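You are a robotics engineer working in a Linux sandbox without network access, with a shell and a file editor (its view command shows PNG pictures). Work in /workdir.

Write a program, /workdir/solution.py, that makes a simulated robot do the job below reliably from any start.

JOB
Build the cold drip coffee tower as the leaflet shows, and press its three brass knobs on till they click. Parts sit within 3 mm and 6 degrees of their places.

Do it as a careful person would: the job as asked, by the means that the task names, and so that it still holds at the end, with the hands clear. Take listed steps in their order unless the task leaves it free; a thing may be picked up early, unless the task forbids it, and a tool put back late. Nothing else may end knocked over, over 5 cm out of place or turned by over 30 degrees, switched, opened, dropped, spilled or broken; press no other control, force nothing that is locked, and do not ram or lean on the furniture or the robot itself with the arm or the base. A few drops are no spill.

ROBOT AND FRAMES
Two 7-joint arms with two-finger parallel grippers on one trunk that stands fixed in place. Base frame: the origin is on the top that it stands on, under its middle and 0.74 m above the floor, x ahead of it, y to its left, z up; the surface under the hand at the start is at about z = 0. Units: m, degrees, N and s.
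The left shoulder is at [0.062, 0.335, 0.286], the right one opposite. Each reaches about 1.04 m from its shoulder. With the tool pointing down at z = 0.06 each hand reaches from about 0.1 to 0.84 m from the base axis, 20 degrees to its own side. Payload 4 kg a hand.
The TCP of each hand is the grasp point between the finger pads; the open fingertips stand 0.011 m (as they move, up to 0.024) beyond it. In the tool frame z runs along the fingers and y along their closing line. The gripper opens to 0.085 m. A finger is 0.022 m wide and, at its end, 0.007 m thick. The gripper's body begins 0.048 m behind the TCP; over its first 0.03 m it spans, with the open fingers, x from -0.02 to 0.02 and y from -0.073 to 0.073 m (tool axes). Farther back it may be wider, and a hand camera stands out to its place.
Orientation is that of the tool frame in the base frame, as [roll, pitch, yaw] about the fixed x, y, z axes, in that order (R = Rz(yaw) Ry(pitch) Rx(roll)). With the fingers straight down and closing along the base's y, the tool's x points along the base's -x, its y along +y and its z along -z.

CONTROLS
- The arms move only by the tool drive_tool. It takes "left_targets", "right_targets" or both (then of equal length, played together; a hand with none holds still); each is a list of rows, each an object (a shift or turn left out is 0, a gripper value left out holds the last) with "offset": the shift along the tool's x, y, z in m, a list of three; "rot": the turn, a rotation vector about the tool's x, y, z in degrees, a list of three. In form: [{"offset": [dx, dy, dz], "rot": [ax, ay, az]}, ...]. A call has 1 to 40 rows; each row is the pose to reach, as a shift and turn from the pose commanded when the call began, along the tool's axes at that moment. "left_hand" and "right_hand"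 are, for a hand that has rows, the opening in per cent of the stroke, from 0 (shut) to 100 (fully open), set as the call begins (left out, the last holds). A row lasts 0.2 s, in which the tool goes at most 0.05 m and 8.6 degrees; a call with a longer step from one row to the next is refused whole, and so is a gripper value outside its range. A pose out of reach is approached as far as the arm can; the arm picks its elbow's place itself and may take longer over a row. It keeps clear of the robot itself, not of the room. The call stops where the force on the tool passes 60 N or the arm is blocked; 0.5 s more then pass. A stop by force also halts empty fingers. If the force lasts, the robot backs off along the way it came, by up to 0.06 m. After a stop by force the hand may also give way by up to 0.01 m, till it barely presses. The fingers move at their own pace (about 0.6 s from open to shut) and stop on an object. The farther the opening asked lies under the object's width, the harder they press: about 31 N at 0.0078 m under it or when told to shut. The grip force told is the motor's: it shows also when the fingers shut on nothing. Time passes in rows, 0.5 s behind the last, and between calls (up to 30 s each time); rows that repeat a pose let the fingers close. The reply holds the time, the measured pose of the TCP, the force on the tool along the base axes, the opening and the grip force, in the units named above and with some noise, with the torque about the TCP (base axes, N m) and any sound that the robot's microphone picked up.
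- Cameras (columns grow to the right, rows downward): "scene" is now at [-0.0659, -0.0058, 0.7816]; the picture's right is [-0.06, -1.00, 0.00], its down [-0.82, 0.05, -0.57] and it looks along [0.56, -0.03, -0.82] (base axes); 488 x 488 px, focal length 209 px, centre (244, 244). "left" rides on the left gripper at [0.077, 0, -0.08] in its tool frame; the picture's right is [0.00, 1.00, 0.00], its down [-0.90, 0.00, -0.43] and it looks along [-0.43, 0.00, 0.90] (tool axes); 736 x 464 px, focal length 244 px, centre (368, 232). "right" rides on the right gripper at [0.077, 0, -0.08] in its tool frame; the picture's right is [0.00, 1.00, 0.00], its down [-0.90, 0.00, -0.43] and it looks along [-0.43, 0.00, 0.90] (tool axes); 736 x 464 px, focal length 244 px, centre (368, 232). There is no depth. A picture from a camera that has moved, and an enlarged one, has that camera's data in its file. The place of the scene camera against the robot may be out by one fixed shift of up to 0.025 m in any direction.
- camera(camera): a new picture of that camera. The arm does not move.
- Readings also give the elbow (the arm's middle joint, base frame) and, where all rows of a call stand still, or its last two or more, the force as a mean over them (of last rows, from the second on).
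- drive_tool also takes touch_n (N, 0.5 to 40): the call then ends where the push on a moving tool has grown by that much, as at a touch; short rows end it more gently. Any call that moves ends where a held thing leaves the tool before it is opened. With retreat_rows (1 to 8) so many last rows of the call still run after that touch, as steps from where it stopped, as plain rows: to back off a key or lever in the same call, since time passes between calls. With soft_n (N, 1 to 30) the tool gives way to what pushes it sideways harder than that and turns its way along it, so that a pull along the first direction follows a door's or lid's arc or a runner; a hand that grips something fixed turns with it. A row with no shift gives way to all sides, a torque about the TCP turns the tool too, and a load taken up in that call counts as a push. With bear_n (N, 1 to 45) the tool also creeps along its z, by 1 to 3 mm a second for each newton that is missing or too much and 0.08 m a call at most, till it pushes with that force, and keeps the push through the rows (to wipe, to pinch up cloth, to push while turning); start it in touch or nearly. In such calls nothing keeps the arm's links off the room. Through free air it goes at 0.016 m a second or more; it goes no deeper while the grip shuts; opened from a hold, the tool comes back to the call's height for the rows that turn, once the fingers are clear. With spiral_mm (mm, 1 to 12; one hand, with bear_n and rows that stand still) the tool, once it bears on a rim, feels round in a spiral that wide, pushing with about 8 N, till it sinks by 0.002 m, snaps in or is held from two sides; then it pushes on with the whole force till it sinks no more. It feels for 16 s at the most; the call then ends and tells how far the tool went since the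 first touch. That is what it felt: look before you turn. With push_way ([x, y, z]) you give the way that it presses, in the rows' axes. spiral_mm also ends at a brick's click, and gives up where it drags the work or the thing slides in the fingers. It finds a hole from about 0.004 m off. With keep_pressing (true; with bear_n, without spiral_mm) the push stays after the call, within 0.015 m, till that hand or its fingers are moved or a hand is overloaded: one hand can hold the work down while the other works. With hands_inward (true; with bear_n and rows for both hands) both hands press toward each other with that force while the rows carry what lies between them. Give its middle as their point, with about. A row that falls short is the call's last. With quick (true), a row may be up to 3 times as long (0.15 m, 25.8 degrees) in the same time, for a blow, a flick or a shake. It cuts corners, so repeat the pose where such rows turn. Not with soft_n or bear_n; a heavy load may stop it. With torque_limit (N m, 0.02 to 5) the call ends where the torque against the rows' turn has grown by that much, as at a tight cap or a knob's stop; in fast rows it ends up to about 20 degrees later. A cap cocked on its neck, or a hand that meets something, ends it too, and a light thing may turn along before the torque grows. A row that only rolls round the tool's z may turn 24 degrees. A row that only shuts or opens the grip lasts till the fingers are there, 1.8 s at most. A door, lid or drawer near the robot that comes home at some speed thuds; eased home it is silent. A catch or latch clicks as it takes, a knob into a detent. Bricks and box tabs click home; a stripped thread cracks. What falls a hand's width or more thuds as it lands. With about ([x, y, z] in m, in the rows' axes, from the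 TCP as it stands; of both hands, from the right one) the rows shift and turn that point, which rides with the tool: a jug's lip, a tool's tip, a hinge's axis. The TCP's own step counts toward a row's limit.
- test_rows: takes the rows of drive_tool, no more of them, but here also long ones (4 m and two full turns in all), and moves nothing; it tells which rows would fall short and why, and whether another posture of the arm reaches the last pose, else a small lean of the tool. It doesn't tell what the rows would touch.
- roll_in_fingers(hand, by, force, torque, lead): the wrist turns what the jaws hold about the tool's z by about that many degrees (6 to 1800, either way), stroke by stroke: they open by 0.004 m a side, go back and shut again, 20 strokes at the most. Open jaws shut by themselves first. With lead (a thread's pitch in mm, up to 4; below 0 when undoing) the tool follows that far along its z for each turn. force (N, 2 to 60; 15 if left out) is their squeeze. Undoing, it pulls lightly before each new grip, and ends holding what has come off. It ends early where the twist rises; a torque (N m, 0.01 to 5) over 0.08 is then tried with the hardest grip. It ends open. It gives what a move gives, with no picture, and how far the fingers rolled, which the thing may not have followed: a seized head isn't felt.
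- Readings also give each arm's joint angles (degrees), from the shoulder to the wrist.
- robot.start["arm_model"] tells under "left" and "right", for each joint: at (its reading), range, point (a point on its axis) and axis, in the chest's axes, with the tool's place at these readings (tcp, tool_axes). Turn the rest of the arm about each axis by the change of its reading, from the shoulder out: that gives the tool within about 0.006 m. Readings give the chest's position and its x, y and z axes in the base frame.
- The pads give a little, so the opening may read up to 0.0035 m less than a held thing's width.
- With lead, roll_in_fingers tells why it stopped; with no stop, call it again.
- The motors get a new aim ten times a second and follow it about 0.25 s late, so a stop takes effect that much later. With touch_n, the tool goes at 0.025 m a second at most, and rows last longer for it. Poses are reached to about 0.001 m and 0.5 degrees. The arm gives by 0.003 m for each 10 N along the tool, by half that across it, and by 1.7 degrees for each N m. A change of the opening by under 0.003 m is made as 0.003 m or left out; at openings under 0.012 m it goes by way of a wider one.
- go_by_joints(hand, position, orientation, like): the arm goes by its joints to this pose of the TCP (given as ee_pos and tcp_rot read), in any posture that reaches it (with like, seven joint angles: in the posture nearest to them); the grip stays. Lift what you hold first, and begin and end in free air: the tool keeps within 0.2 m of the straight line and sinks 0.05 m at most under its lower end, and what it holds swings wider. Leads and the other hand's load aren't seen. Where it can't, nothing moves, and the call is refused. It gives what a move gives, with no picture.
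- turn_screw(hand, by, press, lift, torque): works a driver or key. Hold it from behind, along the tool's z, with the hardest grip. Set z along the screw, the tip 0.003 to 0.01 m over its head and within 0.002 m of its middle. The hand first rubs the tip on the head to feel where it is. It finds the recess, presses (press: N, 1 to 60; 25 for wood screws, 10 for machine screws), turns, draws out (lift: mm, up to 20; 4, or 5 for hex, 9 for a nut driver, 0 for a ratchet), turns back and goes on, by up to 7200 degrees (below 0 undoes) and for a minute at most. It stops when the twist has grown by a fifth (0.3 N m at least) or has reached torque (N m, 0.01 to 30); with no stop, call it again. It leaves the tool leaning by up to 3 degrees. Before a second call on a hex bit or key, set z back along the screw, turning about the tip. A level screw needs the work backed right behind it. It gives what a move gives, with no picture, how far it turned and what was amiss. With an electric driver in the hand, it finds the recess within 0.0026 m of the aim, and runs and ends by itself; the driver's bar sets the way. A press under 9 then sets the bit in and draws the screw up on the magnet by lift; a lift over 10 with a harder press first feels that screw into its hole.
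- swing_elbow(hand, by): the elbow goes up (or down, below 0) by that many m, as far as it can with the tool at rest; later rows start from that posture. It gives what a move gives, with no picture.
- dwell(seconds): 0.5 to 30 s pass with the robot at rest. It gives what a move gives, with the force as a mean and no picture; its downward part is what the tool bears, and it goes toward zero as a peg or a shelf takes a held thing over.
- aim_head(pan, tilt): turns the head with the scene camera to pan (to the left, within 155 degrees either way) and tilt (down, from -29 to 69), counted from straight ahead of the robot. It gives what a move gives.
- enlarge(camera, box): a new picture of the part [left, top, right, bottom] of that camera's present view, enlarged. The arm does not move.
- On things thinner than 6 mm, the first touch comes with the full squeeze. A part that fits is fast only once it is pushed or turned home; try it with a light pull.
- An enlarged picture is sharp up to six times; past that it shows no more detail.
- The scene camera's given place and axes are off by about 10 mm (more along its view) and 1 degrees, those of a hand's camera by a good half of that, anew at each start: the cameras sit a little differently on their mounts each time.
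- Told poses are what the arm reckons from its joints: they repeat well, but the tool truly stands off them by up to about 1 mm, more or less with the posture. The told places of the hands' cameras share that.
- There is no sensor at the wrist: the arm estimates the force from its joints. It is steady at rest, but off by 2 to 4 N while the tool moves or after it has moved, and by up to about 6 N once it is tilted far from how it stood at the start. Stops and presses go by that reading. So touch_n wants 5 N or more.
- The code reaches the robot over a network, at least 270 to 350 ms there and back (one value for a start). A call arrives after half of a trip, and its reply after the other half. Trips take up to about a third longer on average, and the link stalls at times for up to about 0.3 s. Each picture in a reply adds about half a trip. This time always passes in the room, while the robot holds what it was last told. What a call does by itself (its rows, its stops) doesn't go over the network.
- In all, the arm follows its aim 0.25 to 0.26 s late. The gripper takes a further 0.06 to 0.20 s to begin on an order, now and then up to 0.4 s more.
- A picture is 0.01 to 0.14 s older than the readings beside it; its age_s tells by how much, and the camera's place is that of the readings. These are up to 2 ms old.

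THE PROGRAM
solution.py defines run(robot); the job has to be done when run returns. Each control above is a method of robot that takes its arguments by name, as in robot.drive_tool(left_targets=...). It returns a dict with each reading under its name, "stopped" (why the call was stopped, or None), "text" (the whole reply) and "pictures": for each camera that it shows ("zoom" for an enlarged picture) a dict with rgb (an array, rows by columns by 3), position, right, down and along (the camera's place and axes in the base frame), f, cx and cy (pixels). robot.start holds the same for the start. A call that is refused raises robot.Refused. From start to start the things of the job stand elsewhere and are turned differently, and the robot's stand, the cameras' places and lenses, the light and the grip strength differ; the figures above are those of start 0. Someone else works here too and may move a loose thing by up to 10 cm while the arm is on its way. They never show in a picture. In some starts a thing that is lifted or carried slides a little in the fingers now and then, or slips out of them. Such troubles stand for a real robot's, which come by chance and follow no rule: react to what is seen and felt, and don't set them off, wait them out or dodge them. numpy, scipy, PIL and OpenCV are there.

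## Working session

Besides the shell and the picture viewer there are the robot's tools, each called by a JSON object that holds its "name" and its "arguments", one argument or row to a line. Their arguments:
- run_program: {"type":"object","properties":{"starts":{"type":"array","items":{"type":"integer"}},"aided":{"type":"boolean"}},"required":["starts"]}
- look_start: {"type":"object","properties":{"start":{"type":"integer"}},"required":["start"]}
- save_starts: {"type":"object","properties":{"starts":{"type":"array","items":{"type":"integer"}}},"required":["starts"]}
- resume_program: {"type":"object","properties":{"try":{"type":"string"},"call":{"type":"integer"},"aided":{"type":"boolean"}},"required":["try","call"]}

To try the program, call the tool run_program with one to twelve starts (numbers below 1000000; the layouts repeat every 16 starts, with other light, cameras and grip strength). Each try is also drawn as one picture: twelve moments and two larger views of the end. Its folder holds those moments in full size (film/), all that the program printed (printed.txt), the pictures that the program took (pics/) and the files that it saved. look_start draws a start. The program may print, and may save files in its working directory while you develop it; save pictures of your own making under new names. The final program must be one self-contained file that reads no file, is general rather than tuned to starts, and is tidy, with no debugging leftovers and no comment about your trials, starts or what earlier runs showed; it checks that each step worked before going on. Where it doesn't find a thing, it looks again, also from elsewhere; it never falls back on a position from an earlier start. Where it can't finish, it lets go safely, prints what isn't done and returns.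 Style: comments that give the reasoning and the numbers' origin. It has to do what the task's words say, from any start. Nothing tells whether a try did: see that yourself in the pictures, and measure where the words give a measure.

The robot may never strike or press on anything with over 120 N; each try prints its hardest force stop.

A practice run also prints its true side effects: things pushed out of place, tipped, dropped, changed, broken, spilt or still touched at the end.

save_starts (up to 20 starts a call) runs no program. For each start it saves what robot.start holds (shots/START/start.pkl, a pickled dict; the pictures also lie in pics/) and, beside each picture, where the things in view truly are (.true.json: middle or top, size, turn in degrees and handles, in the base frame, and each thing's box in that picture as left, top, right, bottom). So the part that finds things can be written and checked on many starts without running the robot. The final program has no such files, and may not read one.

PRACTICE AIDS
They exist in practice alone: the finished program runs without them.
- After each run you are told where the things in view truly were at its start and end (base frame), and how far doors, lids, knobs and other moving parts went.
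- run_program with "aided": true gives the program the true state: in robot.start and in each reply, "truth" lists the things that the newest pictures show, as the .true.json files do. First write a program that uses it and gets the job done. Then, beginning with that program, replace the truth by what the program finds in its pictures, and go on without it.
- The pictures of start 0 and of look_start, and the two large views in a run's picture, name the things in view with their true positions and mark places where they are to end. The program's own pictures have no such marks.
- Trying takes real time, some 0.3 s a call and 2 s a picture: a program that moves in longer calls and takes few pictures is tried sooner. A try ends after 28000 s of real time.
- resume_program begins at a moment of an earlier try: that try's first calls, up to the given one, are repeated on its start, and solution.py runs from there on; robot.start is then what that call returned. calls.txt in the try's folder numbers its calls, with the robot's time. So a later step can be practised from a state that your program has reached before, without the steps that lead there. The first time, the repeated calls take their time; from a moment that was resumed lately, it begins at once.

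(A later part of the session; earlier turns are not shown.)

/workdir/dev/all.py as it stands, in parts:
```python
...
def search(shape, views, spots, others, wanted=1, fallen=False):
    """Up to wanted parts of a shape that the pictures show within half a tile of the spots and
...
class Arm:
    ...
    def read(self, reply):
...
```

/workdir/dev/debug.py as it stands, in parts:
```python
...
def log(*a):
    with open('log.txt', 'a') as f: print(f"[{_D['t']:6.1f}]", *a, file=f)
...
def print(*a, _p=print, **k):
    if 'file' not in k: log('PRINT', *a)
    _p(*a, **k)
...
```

```bash
cd /workdir; cat src/80_job*; cat dev/faults.py; cat dev/debug.py; cat dev/lib.py
```

```text
# ------------------------------------------------------------------------------------- the job

TOUCH = 8  # N; clear of the force reading's 4 N of error in motion
# A part goes in from 1.5 mm off. If it stands on a rim thrice, the places round about are tried.
PROBES = [np.zeros(3)] * 3 + [towards(way) * 2 * MM for way in (0, 180, 60, 240, 120, 300)]
EASY, FAIR = 8, 18  # costs of a plan: upright and with some room; a quarter turn and room
TRIES = 8  # for each step, counting those that only stand a fallen part up again


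class Builder:
    def __init__(self, robot):
        self.arm = Arm(robot)
        self.table = Table(self.arm)
        self.troubles = Mishap, robot.Refused

    def build(self):
        self.arm.park_left_arm()
        self.arm.go_home()
        self.table.explore()
        self.table.seek_missing()
        for step in STEPS:
            self.insist(step)
            if step.shape is KNOB:
                self.press(self.table.tower[-1])

    def insist(self, step):
        trouble = None
        for _ in range(TRIES):
            try:
                if trouble is not None and self.recover(step, trouble):
                    return
                trouble = None
                if self.attempt(step):
                    return
            except self.troubles as mishap:
                print(f'{step.shape.name}: {mishap}')
                trouble = self.arm.pose.p
        raise Mishap(f'the {step.shape.name} could not be fitted')

    def recover(self, step, place):
        """Frees the hand and looks at how things stand now. True if the part is home after all."""
        arm, table = self.arm, self.table
        if arm.load:
            self.put_aside()
            table.find_tower()
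        views = table.look_round(place, 0.26)
        if table.missing(step.shape) and self.is_home(step, views):
            return True
        table.follow_up(table.take_stock(views, tiles(place, 0.17)))
        table.seek_missing()
        return False

    def attempt(self, step):
        """Takes a part and fits it (True), or only puts it down in a better way (False)."""
        arm, table, plan = self.arm, self.table, self.choose(step)
        self.take(plan)
        self.clicks = arm.clicks
        placed = self.set_down(plan.leave @ plan.hold.pose, plan.goal)
        view, final = arm.look(placed.skin), plan.goal.bearer in table.tower
        if final:
            if not self.is_home(step, [view]):
                raise Mishap('it is not seen in its place')
        elif fit(placed, [view], NUDGED, table.things) > SURE:
            table.loose.append(placed)
        else:
            raise Mishap('it did not stay as it was set down')
        return final

    # Where parts go.

    def bearer(self, step):
        return [thing for thing in self.table.tower if thing.shape is step.on][-1]

    def home(self, step):
        """The part's pose in the tower: lined up with its bearer, at the leaflet's height."""
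        x, y, z = np.array(step.place) * MM
        under = self.bearer(step).pose
        R = turn(UP * bearing(under.R[:, 0]))
        return Pose(level(under.p) + R @ [x, y, MAT + z], R)

    def is_home(self, step, views):
        """Looks for the part in its place, and enters it as fitted or, if crooked, as loose."""
        table, home = self.table, self.home(step)
        thing = Thing(step.shape, home)
        starts = [home.shifted(UP * share * step.entry * MM) for share in (0, 0.5, 1)]
        if fit(thing, views, [2 * MM] * 3 + [3, 3, 1], table.things, starts=starts) < SURE:
            return False
        if norm(thing.middle - home.out(step.shape.middle)) < 3 * MM and thing.tilt < 5:
            table.tower.append(Thing(step.shape, home))
            return True
        if len(views) > 1:
            table.loose.append(thing)
        return False

    def rests(self, thing, heights, choices=None):
        """Two lists of sites where a part can be put aside: standing, and lying.

        The hand tilts well only across the arm's direction, so a part is laid down pointing
        that way. From there it can be stood up with a tilt of some 45 degrees at either end.
        """
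        shape, spots = thing.shape, self.table.free_spots(thing)

        def on_mat(tilt, ways):
            poses = [resting(shape, tilt, bearing(spot - SHOULDER) + way, MAT).shifted(spot)
                     for spot in spots for way in ways]
            return [Site(Thing(shape, pose), heights, choices=choices) for pose in poses
                    if heights.room(pose.out(shape.skin)) > 4]

        if shape is NEEDLE:
            yield [Site(Thing(shape, block.pose.shifted(UP * 2 * MM)), heights, block, shape.sunk,
                        choices) for block in self.table.holders if block.shape is BLOCK]
        else:
            yield on_mat(0, [0] if shape.round else [-90, 0, 90, 180])
        if shape.round:
            yield on_mat(shape.fallen[0], [-105, -75, 75, 105])

    def plan(self, thing, step):
        """The first move on a part's easiest way into the tower. A hard way may be made easier
        by putting the part down and taking it anew, at most twice."""
        heights = Heights(self.table.obstacles(thing))
        start = Site(thing, heights)
        goals = [Site(Thing(step.shape, self.home(step)), heights, self.bearer(step),
                      step.entry * MM)]
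        plan = easiest_move(start, goals)
        for sites in self.rests(thing, heights) if plan.cost > EASY else ():
            for site in sites:
                site.later = easiest_move(site, goals).cost + 2
            goals += sites
            plan = easiest_move(start, goals)
            if plan.cost < FAIR:
                break
        return plan

    def choose(self, step):
        """Of like parts the easiest is taken, but first one that has fallen against the tower."""
        table = self.table
        plans = [self.plan(thing, step) for thing in table.loose if thing.shape is step.shape]
        plans = [plan for plan in plans if np.isfinite(plan.cost)]
        if not plans:
            raise Mishap('none is to be seen where the hand can take it')
        return min(plans, key=lambda plan: (
            norm(level(plan.start.thing.middle - table.tower[0].middle)) > 0.1, plan.cost))

    # Handling.

    def take(self, plan):
        arm, table, thing, hold = self.arm, self.table, plan.start.thing, plan.hold
        opening = hold.width + plan.start.gap
        # The last look is from close by, with the fingertips 30 mm over the part. Fingers that
        # must open further do so only on the way down, where the plan has found room for it.
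        rise = thing.skin[:, 2].max() + 0.03 - plan.take.out(UP * tip_reach(0))[2]
        table.travel(plan.take.shifted(UP * rise), opening if opening < arm.opening else None)
        before = thing.pose
        if fit(thing, [arm.look(thing.skin)], NUDGED, table.others(thing)) < SURE:
            raise Mishap('it is no longer where it was')
        if thing.tilt < 3:
            thing.pose = thing.pose.turned(swing(thing.pose.axis, before.axis), thing.middle)
        tool = thing.pose @ before.inverse() @ plan.take
        arm.plumb(tool, TOUCH, opening=opening)
        # The edge of the mat may stop a finger a little early, which does no harm.
        reached = arm.is_at(tool, 5 * MM)
        if reached:
            arm.set_opening(0)
        if not reached or abs(arm.opening - hold.width) > 3.5 * MM:
            thing.failed.append(tool.R)
            arm.set_opening(opening)
            arm.lift(rise)
            raise Mishap('the fingers did not get hold of it')
        table.loose.remove(thing)
        arm.load = hold._replace(pose=hold.pose.shifted((tool.p - arm.pose.p)[2] * arm.pose.R[2]))

    def measure(self, bearer):
        """One picture tells how the part now sits in the fingers and where its bearer is, so
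        that the errors of camera and arm drop out. Returns how far the bearer was out."""
        arm, table = self.arm, self.table
        held = Thing(arm.load.shape, arm.pose @ arm.load.pose)
        view = arm.look(np.vstack([thing.skin for thing in (held, bearer) if thing]))
        # The pads fix the part across their faces; it can slide down, and swing between them.
        across, pinch = arm.pose.R[:, 1], arm.pose.out(UP * (tip_reach(arm.opening) - 0.01))
        side = unit(np.cross(across, UP))
        frame = np.c_[side, across, np.cross(side, across)]
        for swings in (0,), (-12, 12, -25, 25, -40, 40):
            starts = [(arm.pose @ arm.load.pose).turned(turn(across * by), pinch)
                      .shifted(-UP * slide * MM) for by in swings for slide in (0, 5, 10, 16)]
            if fit(held, [view], [1.5 * MM, 1 * MM, 4 * MM, 0.7, 2.5, 1], table.things, frame,
                   starts) > SURE:
                break
        arm.load = arm.load._replace(pose=arm.pose.inverse() @ held.pose)
        if not bearer:
            return Pose([0, 0, 0])
        seen, others = Thing(bearer.shape, bearer.pose), table.others(bearer) + [held]
        merit = fit(seen, [view], [3 * MM, 3 * MM, 0.4 * MM, 0.3, 0.3, 1], others)
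        if merit < SURE and len(view.edges(bearer, others)[0]) > 80:
            raise Mishap(f'the {bearer.shape.name} is not where it was')
        return table.move(bearer, seen.pose)

    def set_down(self, goal, site):
        """Brings the load to a pose at a site, lets go, and rises. Returns the thing as it should
        stand."""
        arm, table, entry = self.arm, self.table, site.entry
        for aside in PROBES:
            over = (goal @ arm.load.pose.inverse()).shifted(UP * (entry + 0.02))
            if arm.is_at(over, 0.02):
                arm.drive(line(arm.pose, over))
            else:
                table.travel(over)
            goal = self.measure(site.bearer) @ goal
            tool = goal @ arm.load.pose.inverse()
            # After a large correction, the part is measured again from where it then hangs.
            if norm(level(tool.p - arm.pose.p)) < 0.012 and angle(tool.axis, arm.pose.axis) < 8:
                if self.lower(tool.shifted(aside), entry):
                    break
                arm.lift(over.p[2] - arm.pose.p[2])
        else:
            raise Mishap('it would not go into its place')
        placed = Thing(arm.load.shape, goal)
        self.let_go(placed.skin[:, 2].max())
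        return placed

    def lower(self, tool, entry):
        """Lowers the load till it touches. Tells whether it went in or stands on a rim."""
        arm = self.arm
        arm.plumb(tool.shifted(UP * (entry + 4 * MM)), TOUCH)
        arm.plumb(tool.shifted(-UP * (6 if entry else 14) * MM), TOUCH)
        return arm.pose.p[2] - tool.p[2] < (0.6 * entry if entry else 10 * MM)

    def let_go(self, top):
        """Opens just enough, and rises till the fingertips are 30 mm over a height."""
        arm = self.arm
        width, arm.load = arm.load.width, None
        arm.set_opening(width + NARROW)
        arm.lift(max(top + 0.03 - arm.pose.out(UP * tip_reach(width))[2], 0.02))

    def put_aside(self):
        arm, table = self.arm, self.table
        held, heights = Thing(arm.load.shape, arm.pose @ arm.load.pose), Heights(table.obstacles())
        for sites in self.rests(held, heights, [arm.load]):
            for site in sites:
                site.settled(0)
            for site in sorted(sites, key=lambda site: site.costs[0]):
                if site.chosen[0]:
                    table.loose.append(self.set_down(site.chosen[0] @ arm.load.pose, site))
                    return
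        self.put_anywhere()

    def put_anywhere(self):
        """The last resort: over the barest place, down till the load touches, and open."""
        arm = self.arm
        held = Thing(arm.load.shape, arm.pose @ arm.load.pose)
        for spot in self.table.free_spots(held)[:1]:
            self.table.travel(Pose(arm.pose.p + level(spot - held.middle), arm.pose.R))
        arm.plumb(Pose(level(arm.pose.p), arm.pose.R), TOUCH)
        self.let_go(arm.pose.p[2] + 0.06)

    def press(self, knob):
        """Presses a knob with the shut fingertips till it clicks, which takes 12 to 20 N."""
        arm = self.arm
        tool = plumb_tool(knob.pose.out(UP * (KNOB.height + tip_reach(0))), heading_of(arm.pose))
        for force in 25, 38:
            if arm.clicks == self.clicks:
                self.table.travel(tool.shifted(UP * 0.012), opening=0)
                arm.plumb(tool.shifted(-UP * 0.02), force, step=1.5 * MM)
                arm.lift(0.025)
        if arm.clicks == self.clicks:
            print('Not sure: a knob was pressed with 38 N, but no click was heard.')

    def withdraw(self):
        """Sets down whatever is still held, and takes the hand clear of the tower."""
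        arm = self.arm
        for action in self.put_aside, self.put_anywhere:
            if arm.load:
                with suppress(*self.troubles):
                    action()
        with suppress(*self.troubles):
            self.table.travel(HOME)


def run(robot):
    builder = Builder(robot)
    try:
        builder.build()
        print('The tower is built.')
    except builder.troubles as mishap:
        left = STEPS[max(len(builder.table.tower) - 1, 0):]
        print(f'Stopped: {mishap}. Not fitted:', ', '.join(step.shape.name for step in left))
    builder.withdraw()


# ---- fault injection (development only)
_F = dict(drop={}, move=set(), tower=set(), armed=None)
def _schedule(robot):
    m = re.search(r'start(\d+)', os.getcwd())
    seed = int(m.group(1)) if m else int(abs(robot.start['right_ee_pos'][0] * 1e4 + robot.start['left_ee_pos'][1] * 1e6))
    rng = _F['rng'] = np.random.default_rng(seed)
    weights = np.array([2, 1, 1, 1, 1.5, 2, 2, 1, 1, 1, 1.5, 1, 1, 1, 2, 2, 2.])
    for i in rng.choice(17, N_DROPS, replace=False, p=weights / weights.sum()): _F['drop'][int(i)] = rng.uniform(*DROP_SHARE)
    _F['move'] = set(rng.choice(17, N_MOVES, replace=False).tolist())
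    if rng.uniform() < P_TOWER: _F['tower'] = {int(rng.integers(17))}
    log('FAULTS', os.getcwd(), seed, {k: round(v, 2) for k, v in sorted(_F['drop'].items())}, _F['move'], _F['tower'])
_take = Builder.take
def take(self, plan):
    i, rng = len(self.table.tower) - 1, _F['rng']
    _take(self, plan)
    if i in _F['drop']: _F['armed'] = _F['drop'].pop(i)
Builder.take = take
_choose2 = Builder.choose
def choose(self, step):
    T, rng = self.table, _F['rng']; i = len(T.tower) - 1
    if i in _F['move']:
        _F['move'].remove(i); thing = [t for t in T.loose if t.shape is step.shape][0]
        tree = cKDTree(T.obstacles(thing)[::5, :2])
        for _ in range(100):
            d = towards(rng.uniform(0, 360)) * rng.uniform(0.015, 0.1)
            if tree.query((thing.skin[::7] + d)[:, :2])[0].min() > 0.02:
                thing.pose = thing.pose.shifted(d); log('FAULT belief moved', thing.shape.name, d * 1e3); break
    if i in _F['tower']:
        _F['tower'].remove(i); d = towards(rng.uniform(0, 360)) * rng.uniform(0.008, 0.03)
        T.move(T.tower[0], T.tower[0].pose.shifted(d)); log('FAULT tower belief moved', d * 1e3)
    return _choose2(self, step)
Builder.choose = choose
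_drive = Arm.drive
def drive(self, path, opening=None, **options):
    if self.load and _F['armed'] is not None:
        k, _F['armed'] = max(2, int(_F['armed'] * len(path))), None
        _drive(self, path[:k]); log('FAULT drop', self.load.shape.name, k, len(path), self.pose.p * 1e3)
        _drive(self, (path[k:] + path[-1:] * 2)[:2], self.load.width + 0.008)
        _drive(self, [self.pose] * 3, 0)
        log('FAULT did not drop')
        return False
    return _drive(self, path, opening, **options)
Arm.drive = drive
_run2 = run
def run(robot):
    _schedule(robot); _run2(robot)
N_DROPS, N_MOVES, P_TOWER, DROP_SHARE = 3, 1, 0.3, (0.15, 0.8)


# ---- development only
import pickle, time, traceback, os
np.set_printoptions(precision=1, suppress=True, linewidth=250)
_D = dict(n=0, t=0.0, truth={}, arm=None)
def log(*a):
    with open('log.txt', 'a') as f: print(f"[{_D['t']:6.1f}]", *a, file=f)
_NAMES = {'long post':'long post','short post':'short post','tower shelf':'shelf','coffee beaker':'beaker','amber grounds cup':'cup','spreader sieve':'sieve','blue water bowl':'bowl','valve needle':'needle','bowl lid':'lid','brass knob':'knob','tower base':'base'}
def _err(thing):
    c = [(norm(thing.middle - k['centre']), k) for k in _D.get('last_truth') or [] if _NAMES.get(k['name']) == thing.shape.name]
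    if not c: return ''
    e, k = min(c, key=lambda x: x[0])
    return f"err {(thing.middle - k['centre']) * 1e3} true tilt {k['tilt']}"
def _say(thing): return f"{thing.shape.name} {thing.middle * 1e3} tilt {thing.tilt:.1f} {_err(thing)}"
class _Robot:
    def __init__(s, robot): s.r = robot; s.start = robot.start; s.Refused = robot.Refused; s.calls = 0
    def __getattr__(s, name):
        def call(**kw):
            s.calls += 1
            try: r = getattr(s.r, name)(**kw)
            except s.r.Refused as e:
                log('REFUSED', name, e); raise
            _D['t'] = r.get('time_s', _D['t'])
            if name == 'enlarge' and not _D['n']: log(list(r), r['text'], {k: v for k, v in r['pictures']['zoom'].items() if k != 'rgb'})
            if name == 'enlarge': _D['last_truth'] = r.get('truth'); _D['pic'] = r['pictures']['zoom']
            else:
                opts = {k: v for k, v in kw.items() if not k.endswith('targets')}
                heard = re.findall('heard:.*', r['text'])
                log(f'  #{s.calls}', name[:5], len(kw.get('right_targets', [])), {k: np.round(v, 1).tolist() for k, v in opts.items() if k != 'hand'}, '->', np.array(r['right_ee_pos']) * 1e3, 'F', r['right_wrist_force'], 'w', round(r['right_width'] * 1e3, 1), 'q', np.round(r['right_joint angles']).astype(int), 'ez', round(r['right_elbow'][2], 2), re.sub('stopped in (row .*?) : the force on the tool changed by as much.*', r'TOUCH \1', (r['stopped'] or '').replace('(right hand)', ''))[:200], *heard)
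                if 'spiral_mm' in kw: log(r['text'][-300:])
            return r
        return call
_look = Arm.look
def look(self, *a, **k):
    v = _look(self, *a, **k); _D['n'] += 1; v.n = _D['n']
    os.makedirs('v', exist_ok=True)
    pic = dict(_D['pic']); pic['rgb'] = cv2.imencode('.png', pic['rgb'])[1]
    pickle.dump(dict(pic=pic, p=v.tool.p, R=v.tool.R, w=self.opening, truth=_D['last_truth'], error=self.camera.error, white=self.camera.white), open(f"v/{v.n:03d}.pkl", 'wb'))
    return v
Arm.look = look
_fit = fit
def fit(thing, views, slack, others, frame=np.eye(3), starts=None):
    before = thing.middle; p0 = thing.pose
    m = _fit(thing, views, slack, others, frame, starts); _D['k'] = _D.get('k', 0) + 1
    pack = lambda t: (t.shape.name, t.pose.p, t.pose.R)
    pickle.dump(dict(thing=pack(thing), before=(p0.p, p0.R), views=[v.n for v in views], slack=slack, others=[pack(t) for t in others], frame=frame, starts=[(s.p, s.R) for s in starts or []], error=views[0].camera.error, white=views[0].camera.white, merit=m), open(f"v/fit{_D['k']:03d}.pkl", 'wb'))
    log(f"FIT{_D['k']}", [v.n for v in views], f'{m:.2f}', 'moved', (thing.middle - before) * 1e3, _say(thing))
    return m
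_search = search
def search(shape, views, *a, **k):
    t0 = time.process_time(); F = _search(shape, views, *a, **k)
    log('SEARCH', shape.name, [v.n for v in views], f'{time.process_time() - t0:.1f}s', *[f'\n          {m:.2f} {_say(t)}' for m, t in F]); return F
_choose = Builder.choose
def choose(self, step):
    t0 = time.process_time(); log('=====', step.shape.name, len(self.table.tower))
    pack = lambda t: (t.shape.name, t.pose.p, t.pose.R); T = self.table
    pickle.dump(dict(tower=[pack(t) for t in T.tower], loose=[pack(t) for t in T.loose], holders=[pack(t) for t in T.holders], failed=[t.failed for t in T.loose], clutter=T.clutter, bare=T.bare, error=self.arm.camera.error, white=self.arm.camera.white), open(f"v/state{self.arm.robot.calls:03d}.pkl", 'wb'))
    plan = r = _choose(self, step); leave, thing, final = plan.leave, plan.start.thing, ('HOME' if plan.goal.bearer in T.tower else f'rest {plan.goal.thing.middle * 1e3} tilt {plan.goal.thing.tilt:.0f}')
    log('PLAN', _say(thing), f'cost {plan.cost:.2f} hold {plan.hold.cost:.1f} w {plan.hold.width * 1e3:.0f} pitch {angle(-plan.hold.pose.axis, UP):.0f} {final} take tilt {angle(plan.take.axis, -UP):.0f} head {bearing(-plan.take.R[:, 0]):.0f} leave tilt {angle(leave.axis, -UP):.0f} head {bearing(-leave.R[:, 0]):.0f} {time.process_time() - t0:.1f}s')
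    return r
Builder.choose = choose
_lower = Builder.lower
def lower(self, tool, entry):
    ok = _lower(self, tool, entry); log('LOWER', ok, (self.arm.pose.p - tool.p) * 1e3); return ok
Builder.lower = lower
_explore = Table.explore
def explore(self):
    _explore(self); c = self.arm.camera
    log('CAL', c.error[:3] * 1e3, np.degrees(c.error[3:]) * 10, c.white, self.tower[0].pose.p * 1e3, bearing(self.tower[0].pose.R[:, 0]), 'clutter', len(self.clutter), 'bare', len(self.bare))
Table.explore = explore
def print(*a, _p=print, **k):
    if 'file' not in k: log('PRINT', *a)
    _p(*a, **k)
_run = run
def run(robot):
    try: _run(_Robot(robot))
    except Exception:
        log(traceback.format_exc()); raise
    import resource; log('END cpu', time.process_time(), 'MB', resource.getrusage(0).ru_maxrss // 1024)
import glob,pickle,sys,os
src=''.join(open(f).read() for f in sorted(glob.glob('/workdir/src/[0-9]*.py')))
exec(compile(src,'/workdir/dev/all.py','exec'),globals()); open('/workdir/dev/all.py','w').write(src)
NAMES={'long post':LONG_POST,'short post':SHORT_POST,'tower shelf':SHELF,'coffee beaker':BEAKER,'amber grounds cup':CUP,'spreader sieve':SIEVE,'blue water bowl':BOWL,'valve needle':NEEDLE,'bowl lid':LID,'brass knob':KNOB,'tower base':BASE}
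def load(f,cam):
    d=pickle.load(open(f,'rb')); v=View(d['pic'],cam,Pose(d['p'],d['R']),d['w']); v.truth=d.get('truth'); v.file=f; return v
def from_truth(t):
    s=NAMES[t['name']]; R=turn(UP*t['yaw']); return Thing(s,Pose(np.array(t['centre'])-R@s.middle,R))
def draw(v,things,others=(),sc=1,crop=None):
    im=cv2.resize(v.rgb,None,fx=sc,fy=sc,interpolation=cv2.INTER_CUBIC)
    for t in things:
        for p in v.edges(t,others)[1]: cv2.circle(im,tuple(int(round(c)) for c in (p+.5)*sc-.5),1,(255,0,255),-1)
    if crop:
        c=((v.project(things[0].middle)+.5)*sc).astype(int); im=cv2.copyMakeBorder(im,crop,crop,crop,crop,0); c=np.clip(c,0,v.size*sc-1)
        im=im[c[1]+crop//2:c[1]+crop//2+crop,c[0]+crop//2:c[0]+crop//2+crop].copy()
    return im
def save(name,ims,cols):
    ims=list(ims)
    while len(ims)%cols: ims.append(ims[0]*0)
    cv2.imwrite(name,np.vstack([np.hstack(ims[i:i+cols]) for i in range(0,len(ims),cols)])[:,:,::-1])
def label(im,s):
    cv2.putText(im,s,(2,12),0,.42,(255,255,0),1); return im
np.set_printoptions(precision=2,suppress=True,linewidth=200)
def calib(run):
    cam=Camera(); V=[load(f,cam) for f in sorted(glob.glob(run+'/*cal[012].pkl'))]
    o=V[0].tool.p*[1,1,0]+UP*MAT; b=Thing(BASE,Pose(o,turn(UP*135)))
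    refine(b,V,[.01,.01,1e-4,.1,.1,2],reach=.008,calibrate=True); refine(b,V,[.01,.01,1e-4,.1,.1,2],reach=.002,calibrate=True)
    ring=b.pose.out(circle(0,.012,.12,0,.005)[0]); px=np.vstack([v.sample(v.smooth,v.project(ring)[None])[0][v.shows(v.project(ring))&~v.blocked(ring,[])] for v in V])
    px=px[px.min(1)>.7*px.max(1)]; cam.white=np.median(px[px.sum(1)>=np.median(px.sum(1))],0)
    return cam,b,V
def calib2(run):
    cam,b,V=calib(run); S=[load(f,cam) for f in sorted(glob.glob(run+'/survey*.pkl'))]
    refine(b,V+S,[.01,.01,1e-4,.1,.1,2],reach=.004,calibrate=True)
    return cam,b,V,S
def draw2(v,t,others=(),size=380):
    pts,px,ac=v.edges(t,others); near=max(1.3,.5*MM*v.f/norm(t.middle-v.pose.p))
    gap,clear=v.nearest_edges(px,ac,.6*near); ok=(np.abs(gap)<near)&(clear>.3)
    lo,hi=px.min(0),px.max(0); c=(lo+hi)/2; sc=size/((hi-lo).max()*1.15)
    M=np.array([[sc,0,size/2-sc*c[0]],[0,sc,size/2-sc*c[1]]]); im=cv2.warpAffine(v.rgb,M,(size,size),flags=cv2.INTER_CUBIC)
    im=(255*(im/255.)**.7).astype(np.uint8)
    for p,o in zip(px,ok): cv2.circle(im,tuple(int(round(x)) for x in M@[*p,1]),1,(0,255,0) if o else (255,0,255),-1)
    return im
SH={s.name:s for s in [*NAMES.values(),PEG,BLOCK,RAIL]}
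def unpack(t): return Thing(SH[t[0]],Pose(t[1],t[2]))
def loadv(run,n,cam=None):
    d=pickle.load(open(f'/workdir/runs/{run}/v/{n:03d}.pkl','rb')); pic=dict(d['pic']); pic['rgb']=cv2.imdecode(pic['rgb'],1)
    if cam is None: cam=Camera(); cam.set_error(d['error']); cam.white=d['white']
    v=View(pic,cam,Pose(d['p'],d['R']),d['w']); v.truth=d.get('truth'); v.n=n; return v
def loadfit(run,k):
    d=pickle.load(open(f'/workdir/runs/{run}/v/fit{k:03d}.pkl','rb')); cam=Camera(); cam.set_error(d['error']); cam.white=d['white']
    d['V']=[loadv(run,n,cam) for n in d['views']]; d['t']=unpack(d['thing']); d['O']=[unpack(o) for o in d['others']]
    d['t0']=Thing(d['t'].shape,Pose(*d['before'])); d['S']=[Pose(*s) for s in d['starts']] or None; return d
```

```bash
cd /workdir; ls runs | tr '\n' ' ' | cut -c1-3000; echo; grep -l "slipped" runs/*/printed.txt 2>/dev/null | tr '\n' ' '; echo; cat dev/lg.sh; cat dev/cr.py; cat dev/sf.py; cat dev/ed.py
```

```text
002_start1 003_start0 004_start0 005_start0 006_start0 007_start0 007_start14 007_start2 007_start6 008_start1 008_start10 008_start11 008_start15 008_start16 008_start22 008_start3 008_start30 008_start4 008_start5 008_start7 008_start8 009_start16 010_start17 010_start18 010_start20 010_start24 011_start18 012_start33 012_start34 013_start33 014_start34 014_start35 014_start36 014_start37 014_start38 014_start39 014_start40 014_start41 015_start18 015_start24 015_start42 015_start43 015_start44 015_start45 015_start46 015_start47 015_start48 015_start49 015_start50 015_start51 

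runs/014_start37/printed.txt runs/014_start39/printed.txt runs/015_start18/printed.txt runs/015_start24/printed.txt runs/015_start42/printed.txt runs/015_start43/printed.txt runs/015_start44/printed.txt runs/015_start45/printed.txt runs/015_start46/printed.txt runs/015_start47/printed.txt runs/015_start48/printed.txt runs/015_start49/printed.txt runs/015_start50/printed.txt runs/015_start51/printed.txt 
#!/bin/bash
# lg.sh RUN from_time to_time [all] : compact log
awk -v a=$2 -v b=$3 '/^\[/{t=substr($0,2,index($0,"]")-2)+0} t>=a&&t<=b' /workdir/runs/$1/log.txt | { if [ -z "$4" ]; then grep -v '   #'; else cat; fi; } | tr -s ' ' | cut -c1-${W:-190}
# cr.py RUN x,y,z(mm) half(mm) views... [RUN ...] : crops round a point, with the true pose of the nearest thing
from lib import *
ims=[]; A=sys.argv[1:]
while A:
    run,pt,half=A[0],np.array(list(map(float,A[1].split(','))))*MM,float(A[2])*MM; A=A[3:]
    while A and A[0].isdigit():
        v=loadv('%s'%run,int(A.pop(0))); c=v.project(pt); sc=160/(half*v.f/norm(pt-v.pose.p))
        M=np.array([[sc,0,160-sc*c[0]],[0,sc,160-sc*c[1]]]); im=cv2.warpAffine(v.rgb,M,(320,320),flags=cv2.INTER_CUBIC)
        ims.append(label((255*(im/255.)**.8).astype(np.uint8),f'{run[-2:]} {v.n} x{sc:.1f}'))
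save('/workdir/pics/cr.png',ims,min(len(ims),4))
# sf.py run k k k ... : draws the fits
from lib import *
run=sys.argv[1]; ims=[]
for k in sys.argv[2:]:
    if '_' in k: run=k; continue
    d=loadfit(run,int(k))
    for v in d['V']:
        if len(v.edges(d['t'],d['O'])[0])>2: ims.append(label(draw2(v,d['t'],d['O'],420),f"{run[4:]} fit{k} v{v.n} {d['t'].shape.name} {d['merit']:.2f}"))
save('/workdir/pics/sf.png',ims,min(3,len(ims)))
def sub(p,a,b):
    import glob
    p=glob.glob(f'/workdir/src/{p}*')[0] if '/' not in p else '/workdir/'+p
    s=open(p).read(); assert s.count(a)==1,(p,a,s.count(a)); open(p,'w').write(s.replace(a,b))
```

```bash
cd /workdir; for r in runs/01[0-5]*; do [ -f $r/log.txt ] || continue; echo "== $r"; grep -E "FAULT drop|slipped|left the tool" $r/log.txt | cut -c1-170 | grep -v PRINT | head -12; done 2>/dev/null | cut -c1-200 | head -150
```

```text
== runs/010_start17
== runs/010_start18
== runs/010_start20
over [ 0.365 -0.123  0.296] err [ 38.6   7.8 -59.3] [ 11.87 -14.66 -23.77] F [1.1, 0.2, 2.3] w 0.0422 0.3 stopped in row 8 (right hand): the held thing left the tool; the
== runs/010_start24
carry [ 0.4425 -0.0975  0.2783] err [ 1.055e+02 -2.550e+02 -1.000e-01] [ 0.22 -0.05 11.1 ] F [1.9, 1.0, -1.8] w 0.0 15.9 stopped in row 1 (right hand): the held thing lef
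lift0 [0.3509 0.2158 0.1104] err [-105.   -74.5  -33.6] [-0.5  -1.7  10.31] F [2.2, 1.5, -1.1] w 0.0 18.6 stopped in row 3 (right hand): the held thing left the tool; the
== runs/011_start18
== runs/012_start33
== runs/012_start34
== runs/013_start33
== runs/014_start34
== runs/014_start35
== runs/014_start36
== runs/014_start37
[ 275.8]   #110 drive 14 {} -> [ 450.8 -243.2  218.8] F [1.0, -1.1, -1.8] w 0.0 q [ -7  19 -25 102   9  60 -11] ez 0.68 stopped in row 7 : the held thing left the tool; t
== runs/014_start38
== runs/014_start39
[ 482.3]   #200 drive 17 {} -> [420.5  68.4 208.8] F [0.9, 0.3, 0.9] w 0.8 q [ 31  39 -31  75  20  71 -12] ez 0.62 stopped in row 6 : the held thing left the tool; the co
== runs/014_start40
== runs/014_start41
== runs/015_start18
[ 236.7] FAULT drop cup 6 13 [ 624.3 -173.1  184.5]
[ 293.4] FAULT drop sieve 2 14 [ 588.3 -225.4  125.2]
[ 523.0]   #203 drive 17 {} -> [376.7  39.5 148.7] F [0.1, -0.8, -2.6] w 0.0 q [ 23  41 -44  92  32  61 -27] ez 0.61 stopped in row 5 : the held thing left the tool; the 
[ 616.1] FAULT drop knob 14 19 [ 430.2 -121.9  297.6]
== runs/015_start24
[ 231.9] FAULT drop cup 6 14 [ 638.7 -196.7  170.2]
[ 367.3] FAULT drop sieve 7 14 [ 616.7 -195.3  220.7]
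[ 525.7] FAULT drop shelf 9 18 [299.3   1.4 228.7]
== runs/015_start42
[ 284.3] FAULT drop short post 3 18 [173.2  17.6 163.8]
[ 567.2] FAULT drop bowl 10 17 [409.   63.8 290.3]
[ 632.0] FAULT drop needle 14 19 [417.  -80.4 395.8]
== runs/015_start43
[ 110.6] FAULT drop beaker 2 10 [663.9 -80.  116.6]
[ 441.2] FAULT drop knob 9 17 [318.5 -11.1 224.1]
[ 538.5]   #220 drive 18 {} -> [507.9  14.3 176.1] F [-1.7, -0.8, -0.5] w 0.0 q [ 11  55 -62  71  48  80  51] ez 0.53 stopped in row 6 : the held thing left the tool; the
== runs/015_start44
[ 166.1] FAULT drop long post 14 18 [ 476.5 -131.8  216.6]
[ 250.5] FAULT drop shelf 4 16 [ 712.8 -332.6  102.3]
[ 345.0] FAULT drop sieve 9 14 [ 594.2 -147.7  271.3]
== runs/015_start45
[ 372.5] FAULT drop short post 9 19 [306.9 -76.  291.8]
[ 445.2] FAULT drop shelf 12 18 [326.8 -33.9 280.1]
== runs/015_start46
[ 110.2] FAULT drop beaker 7 10 [ 502.7 -131.7  130.5]
[ 114.7]   #40 drive 19 {} -> [ 474.1 -134.4  173.4] F [-2.1, 1.4, 0.0] w 0.0 q [  5  32 -32  95  19  59 -18] ez 0.64 stopped in row 3 : the held thing left the tool; the
[ 298.2] FAULT drop cup 2 13 [ 644.  -219.1  111.7]
[ 591.8]   #229 drive 30 {} -> [ 322.8 -140.7  146.2] F [-1.3, -0.9, 0.1] w 0.0 q [ 21  17 -19 123  10  41  84] ez 0.69 stopped in row 5 : the held thing left the tool; t
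== runs/015_start47
[ 294.3] FAULT drop short post 5 16 [351.7 -75.6 185. ]
[ 513.4]   #199 drive 6 {} -> [438.7  -8.  127.1] F [0.1, 0.4, -1.1] w 0.0 q [ 20  38 -39  99  41  50 102] ez 0.62 stopped in row 4 : the held thing left the tool; the co
[ 611.0] FAULT drop bowl 14 18 [498.7 -46.  335.3]
== runs/015_start48
[ 266.5] FAULT drop sieve 8 14 [627.3 -41.5 246.4]
[ 489.6] FAULT drop short post 9 14 [439.7 -59.8 257.3]
[ 685.7] FAULT drop shelf 10 18 [356.1  13.7 253.8]
== runs/015_start49
[ 293.7] FAULT drop sieve 8 14 [566.1 -32.1 248. ]
[ 428.8] FAULT drop shelf 2 18 [181.2 201.5  82.6]
[ 526.1] FAULT drop knob 11 18 [372.6  67.7 275.7]
== runs/015_start50
[ 330.8] FAULT drop short post 10 18 [ 393.4 -118.7  320.6]
== runs/015_start51
[ 212.5] FAULT drop shelf 4 15 [ 688.7 -312.2   84.2]
[ 283.4] FAULT drop cup 9 14 [ 594.2 -130.7  226.5]
[ 461.2]   #164 drive 14 {} -> [ 572.  -219.3  213.9] F [-0.7, 0.9, 1.1] w 0.0 q [ 11  33  -2  79   2  67 -13] ez 0.64 stopped in row 6 : the held thing left the tool; th
```

```bash
cd /workdir; cat runs/014_start37/printed.txt runs/014_start39/printed.txt; W=200 dev/lg.sh 014_start39 470 560 all | head -70; echo; python3 - <<'E'
import glob,re
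# in-hand slides seen: first FIT of the held part after take
for f in sorted(glob.glob('/workdir/runs/01[45]*/log.txt')):
    out=[]
    L=open(f).read().split('\n')
    cur=None
    for l in L:
        m=re.search(r'===== (.*) (\d+)',l)
        if m: cur=m.group(1); n=0
        m=re.search(r'FIT\d+ \[\d+\] (\S+) moved \[(.*?)\] (.*?) \[',l)
        if m and cur and m.group(3)==cur:
            n+=1
            d=[float(x) for x in m.group(2).split()]
            if n==2 and abs(d[2])>2.0: out.append(f'{cur}:{d[2]}')
    print(f.split('/')[3],out)
E
```

```text
long post: it is not seen in its place
sieve: it slipped out of the fingers
The tower is built.
bowl: it slipped out of the fingers
The tower is built.
[ 473.2] #196 drive 14 {} -> [420.6 66.8 138.9] F [0.7, -0.3, 0.6] w 0.0 q [ 30 43 -31 81 23 62 -15] ez 0.59 
[ 473.2] FIT57 [59] 0.87 moved [ 0.2 -0.2 0.2] bowl [420.9 67.6 46.3] tilt 0.3 
[ 478.1] #198 drive 18 {'touch_n': 8, 'right_hand': 87.1} -> [421.1 67.7 73.5] F [0.9, -0.7, 0.8] w 74.4 q [ 32 48 -28 85 26 53 -17] ez 0.57 
[ 480.2] #199 drive 2 {'right_hand': 0.0} -> [421. 67.6 74. ] F [0.3, 0.1, 0.6] w 58.0 q [ 32 48 -28 85 26 53 -17] ez 0.57 
[ 482.3] #200 drive 17 {} -> [420.5 68.4 208.8] F [0.9, 0.3, 0.9] w 0.8 q [ 31 39 -31 75 20 71 -12] ez 0.62 stopped in row 6 : the held thing left the tool; the commanded pose is now the measured one
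[ 482.3] PRINT bowl: it slipped out of the fingers
[ 486.8] #201 drive 18 {} -> [420.1 68.7 259.8] F [0.5, 0.1, 1.9] w 0.0 q [ 44 34 -7 69 4 77 -93] ez 0.64 
[ 491.6] #203 drive 17 {} -> [420.7 68.1 260.1] F [0.2, -0.3, -0.3] w 0.0 q [ 32 36 -29 69 17 79 -12] ez 0.63 
[ 496.4] #205 drive 17 {} -> [420.9 68.6 259.8] F [0.7, -1.0, 0.7] w 0.0 q [ 24 42 -50 68 31 83 69] ez 0.6 
[ 496.4] FIT58 [60, 61, 62] 0.00 moved [0. 0. 0.] bowl [509.4 -98.6 254. ] tilt 0.0 
[ 496.4] FIT59 [60, 61, 62] 0.86 moved [-0.2 0.1 -0.8] lid [369.8 203.4 22.7] tilt 0.5 
[ 496.4] FIT60 [60, 61, 62] 0.81 moved [ 0.2 -0.5 -0. ] needle [406.4 -3.6 44.2] tilt 0.6 
[ 496.4] SEARCH bowl [60, 61, 62] 0.7s 
 0.90 bowl [415.1 73.8 45.7] tilt 0.2 
[ 496.4] ===== bowl 15
[ 496.4] PLAN bowl [415.1 73.8 45.7] tilt 0.2 cost 0.04 hold 0.0 final True take tilt 0 head -130 leave tilt 0 head -155 0.2s
[ 502.3] #207 drive 17 {} -> [414.3 73.6 138.9] F [0.4, -0.5, 0.0] w 0.0 q [ 34 43 -26 80 19 62 -13] ez 0.6 
[ 502.3] FIT61 [63] 0.85 moved [-0.1 0.1 0.7] bowl [415. 73.9 46.3] tilt 0.3 
[ 507.3] #209 drive 18 {'touch_n': 8, 'right_hand': 87.1} -> [415.1 73.6 73.1] F [0.9, -1.0, 0.1] w 74.4 q [ 35 47 -23 85 22 52 -15] ez 0.57 
[ 509.8] #210 drive 2 {'right_hand': 0.0} -> [415.2 73.6 73.6] F [0.9, -1.0, 0.1] w 57.6 q [ 35 47 -23 85 21 52 -15] ez 0.57 
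[ 514.1] #211 drive 17 {} -> [508.5 -97.9 318.5] F [1.2, -0.9, -0.9] w 57.6 q [ 16 29 -21 68 10 85 -10] ez 0.66 
[ 514.1] FIT62 [64] 0.77 moved [-0.4 -0.3 -0.6] bowl [508.2 -98.3 290.6] tilt 0.6 
[ 514.1] FIT63 [64] 0.64 moved [0. 0.1 0.2] shelf [ 500.9 -107. 227.2] tilt 0.0 
[ 516.9] #213 drive 6 {'touch_n': 8} -> [509.5 -98.2 300.9] F [1.0, 0.0, -0.7] w 57.6 q [ 15 29 -21 71 10 81 -10] ez 0.66 
[ 519.6] #214 drive 8 {'touch_n': 8} -> [509.9 -98.3 281.6] F [1.3, -1.0, 0.6] w 57.6 q [ 15 30 -21 74 10 78 -10] ez 0.65 TOUCH row 8
[ 519.6] LOWER True [ 0.2 0.1 -0.3]
[ 521.0] #215 drive 2 {'right_hand': 78.8} -> [509.9 -98.3 281.6] F [1.4, -1.0, 0.3] w 66.8 q [ 15 30 -21 74 10 78 -10] ez 0.65 
[ 522.8] #216 drive 5 {} -> [509.4 -98.7 342.1] F [0.1, 0.3, 1.0] w 66.8 q [ 16 28 -21 65 10 88 -9] ez 0.66 
[ 522.8] FIT64 [65] 0.89 moved [ 0.4 -0.1 0.3] bowl [509.8 -98.6 254.3] tilt 0.3 
[ 522.8] ===== needle 16
[ 522.8] PLAN needle [406.4 -3.6 44.2] tilt 0.6 cost 6.57 hold 3.5 final True take tilt 1 head -140 leave tilt 0 head -155 5.7s
[ 533.5] #218 drive 15 {'right_hand': 35.3} -> [407.4 -3.3 132.8] F [1.6, 0.5, 0.1] w 30.0 q [ 29 36 -22 94 16 54 -17] ez 0.63 
[ 533.5] FIT65 [66] 0.73 moved [0. 0.1 0.1] needle [406.5 -3.5 44.3] tilt 0.1 
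[ 536.9] #220 drive 11 {'touch_n': 8, 'right_hand': 35.3} -> [406.2 -3.7 94.3] F [1.4, -0.4, 0.9] w 30.0 q [ 30 39 -20 96 18 48 -18] ez 0.61 
[ 538.5] #221 drive 2 {'right_hand': 0.0} -> [406.4 -3.6 94.7] F [1.0, -0.1, 0.9] w 13.9 q [ 30 39 -20 96 18 48 -19] ez 0.61 
[ 543.2] #222 drive 19 {} -> [510.1 -98.8 340.7] F [0.7, -0.5, 0.5] w 13.9 q [ 16 29 -20 64 9 89 -8] ez 0.66 
[ 543.2] FIT66 [67] 0.71 moved [-0.2 0.2 -1. ] needle [509.8 -98.6 289.3] tilt 0.3 
[ 543.2] FIT67 [67] 0.82 moved [ 0.4 -0.1 0. ] bowl [509.8 -98.7 254. ] tilt 0.2 
[ 545.6] #224 drive 5 {'touch_n': 8} -> [510.5 -97.8 325.8] F [0.7, -0.8, 0.8] w 13.9 q [ 16 29 -20 66 9 86 -9] ez 0.66 
[ 548.0] #225 drive 8 {'touch_n': 8} -> [510.8 -99. 304.5] F [0.2, -1.3, 8.0] w 13.9 q [ 16 30 -20 70 9 83 -9] ez 0.65 
[ 548.0] LOWER True [ 0.4 -0.3 -1.7]
[ 550.0] #226 drive 2 {'right_hand': 27.1} -> [510.7 -98.9 304.5] F [0.4, -0.6, 1.1] w 23.2 q [ 16 29 -20 70 9 83 -9] ez 0.65 
[ 551.5] #227 drive 3 {} -> [509.9 -99.2 340.5] F [0.8, -0.8, 0.3] w 23.2 q [ 16 29 -19 64 9 89 -9] ez 0.66 
[ 551.5] FIT68 [68] 0.85 moved [0.5 0.2 0.4] needle [510.4 -98.4 255.1] tilt 0.2 
[ 551.5] ===== lid 17
[ 551.5] PLAN lid [369.8 203.4 22.7] tilt 0.5 cost 0.07 hold 0.0 final True take tilt 0 head -120 leave tilt 0 head -155 0.4s
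[ 556.5] #229 drive 16 {} -> [369. 203.3 91.5] F [0.8, -0.1, 0.3] w 23.2 q [ 50 55 -23 63 20 66 -12] ez 0.53 
[ 556.5] FIT69 [69] 0.83 moved [-0.3 -0.4 -0.7] lid [369.5 203. 22. ] tilt 0.2 

014_start34 []
014_start35 ['short post:-9.2']
014_start36 []
014_start37 []
014_start38 []
014_start39 []
014_start40 []
014_start41 ['sieve:-6.3']
015_start18 []
015_start24 []
015_start42 []
015_start43 ['long post:-17.7']
015_start44 ['shelf:-4.0']
015_start45 ['cup:-5.9', 'short post:-10.0']
015_start46 []
015_start47 []
015_start48 ['sieve:-2.5']
015_start49 ['sieve:-2.4']
015_start50 []
015_start51 []
```

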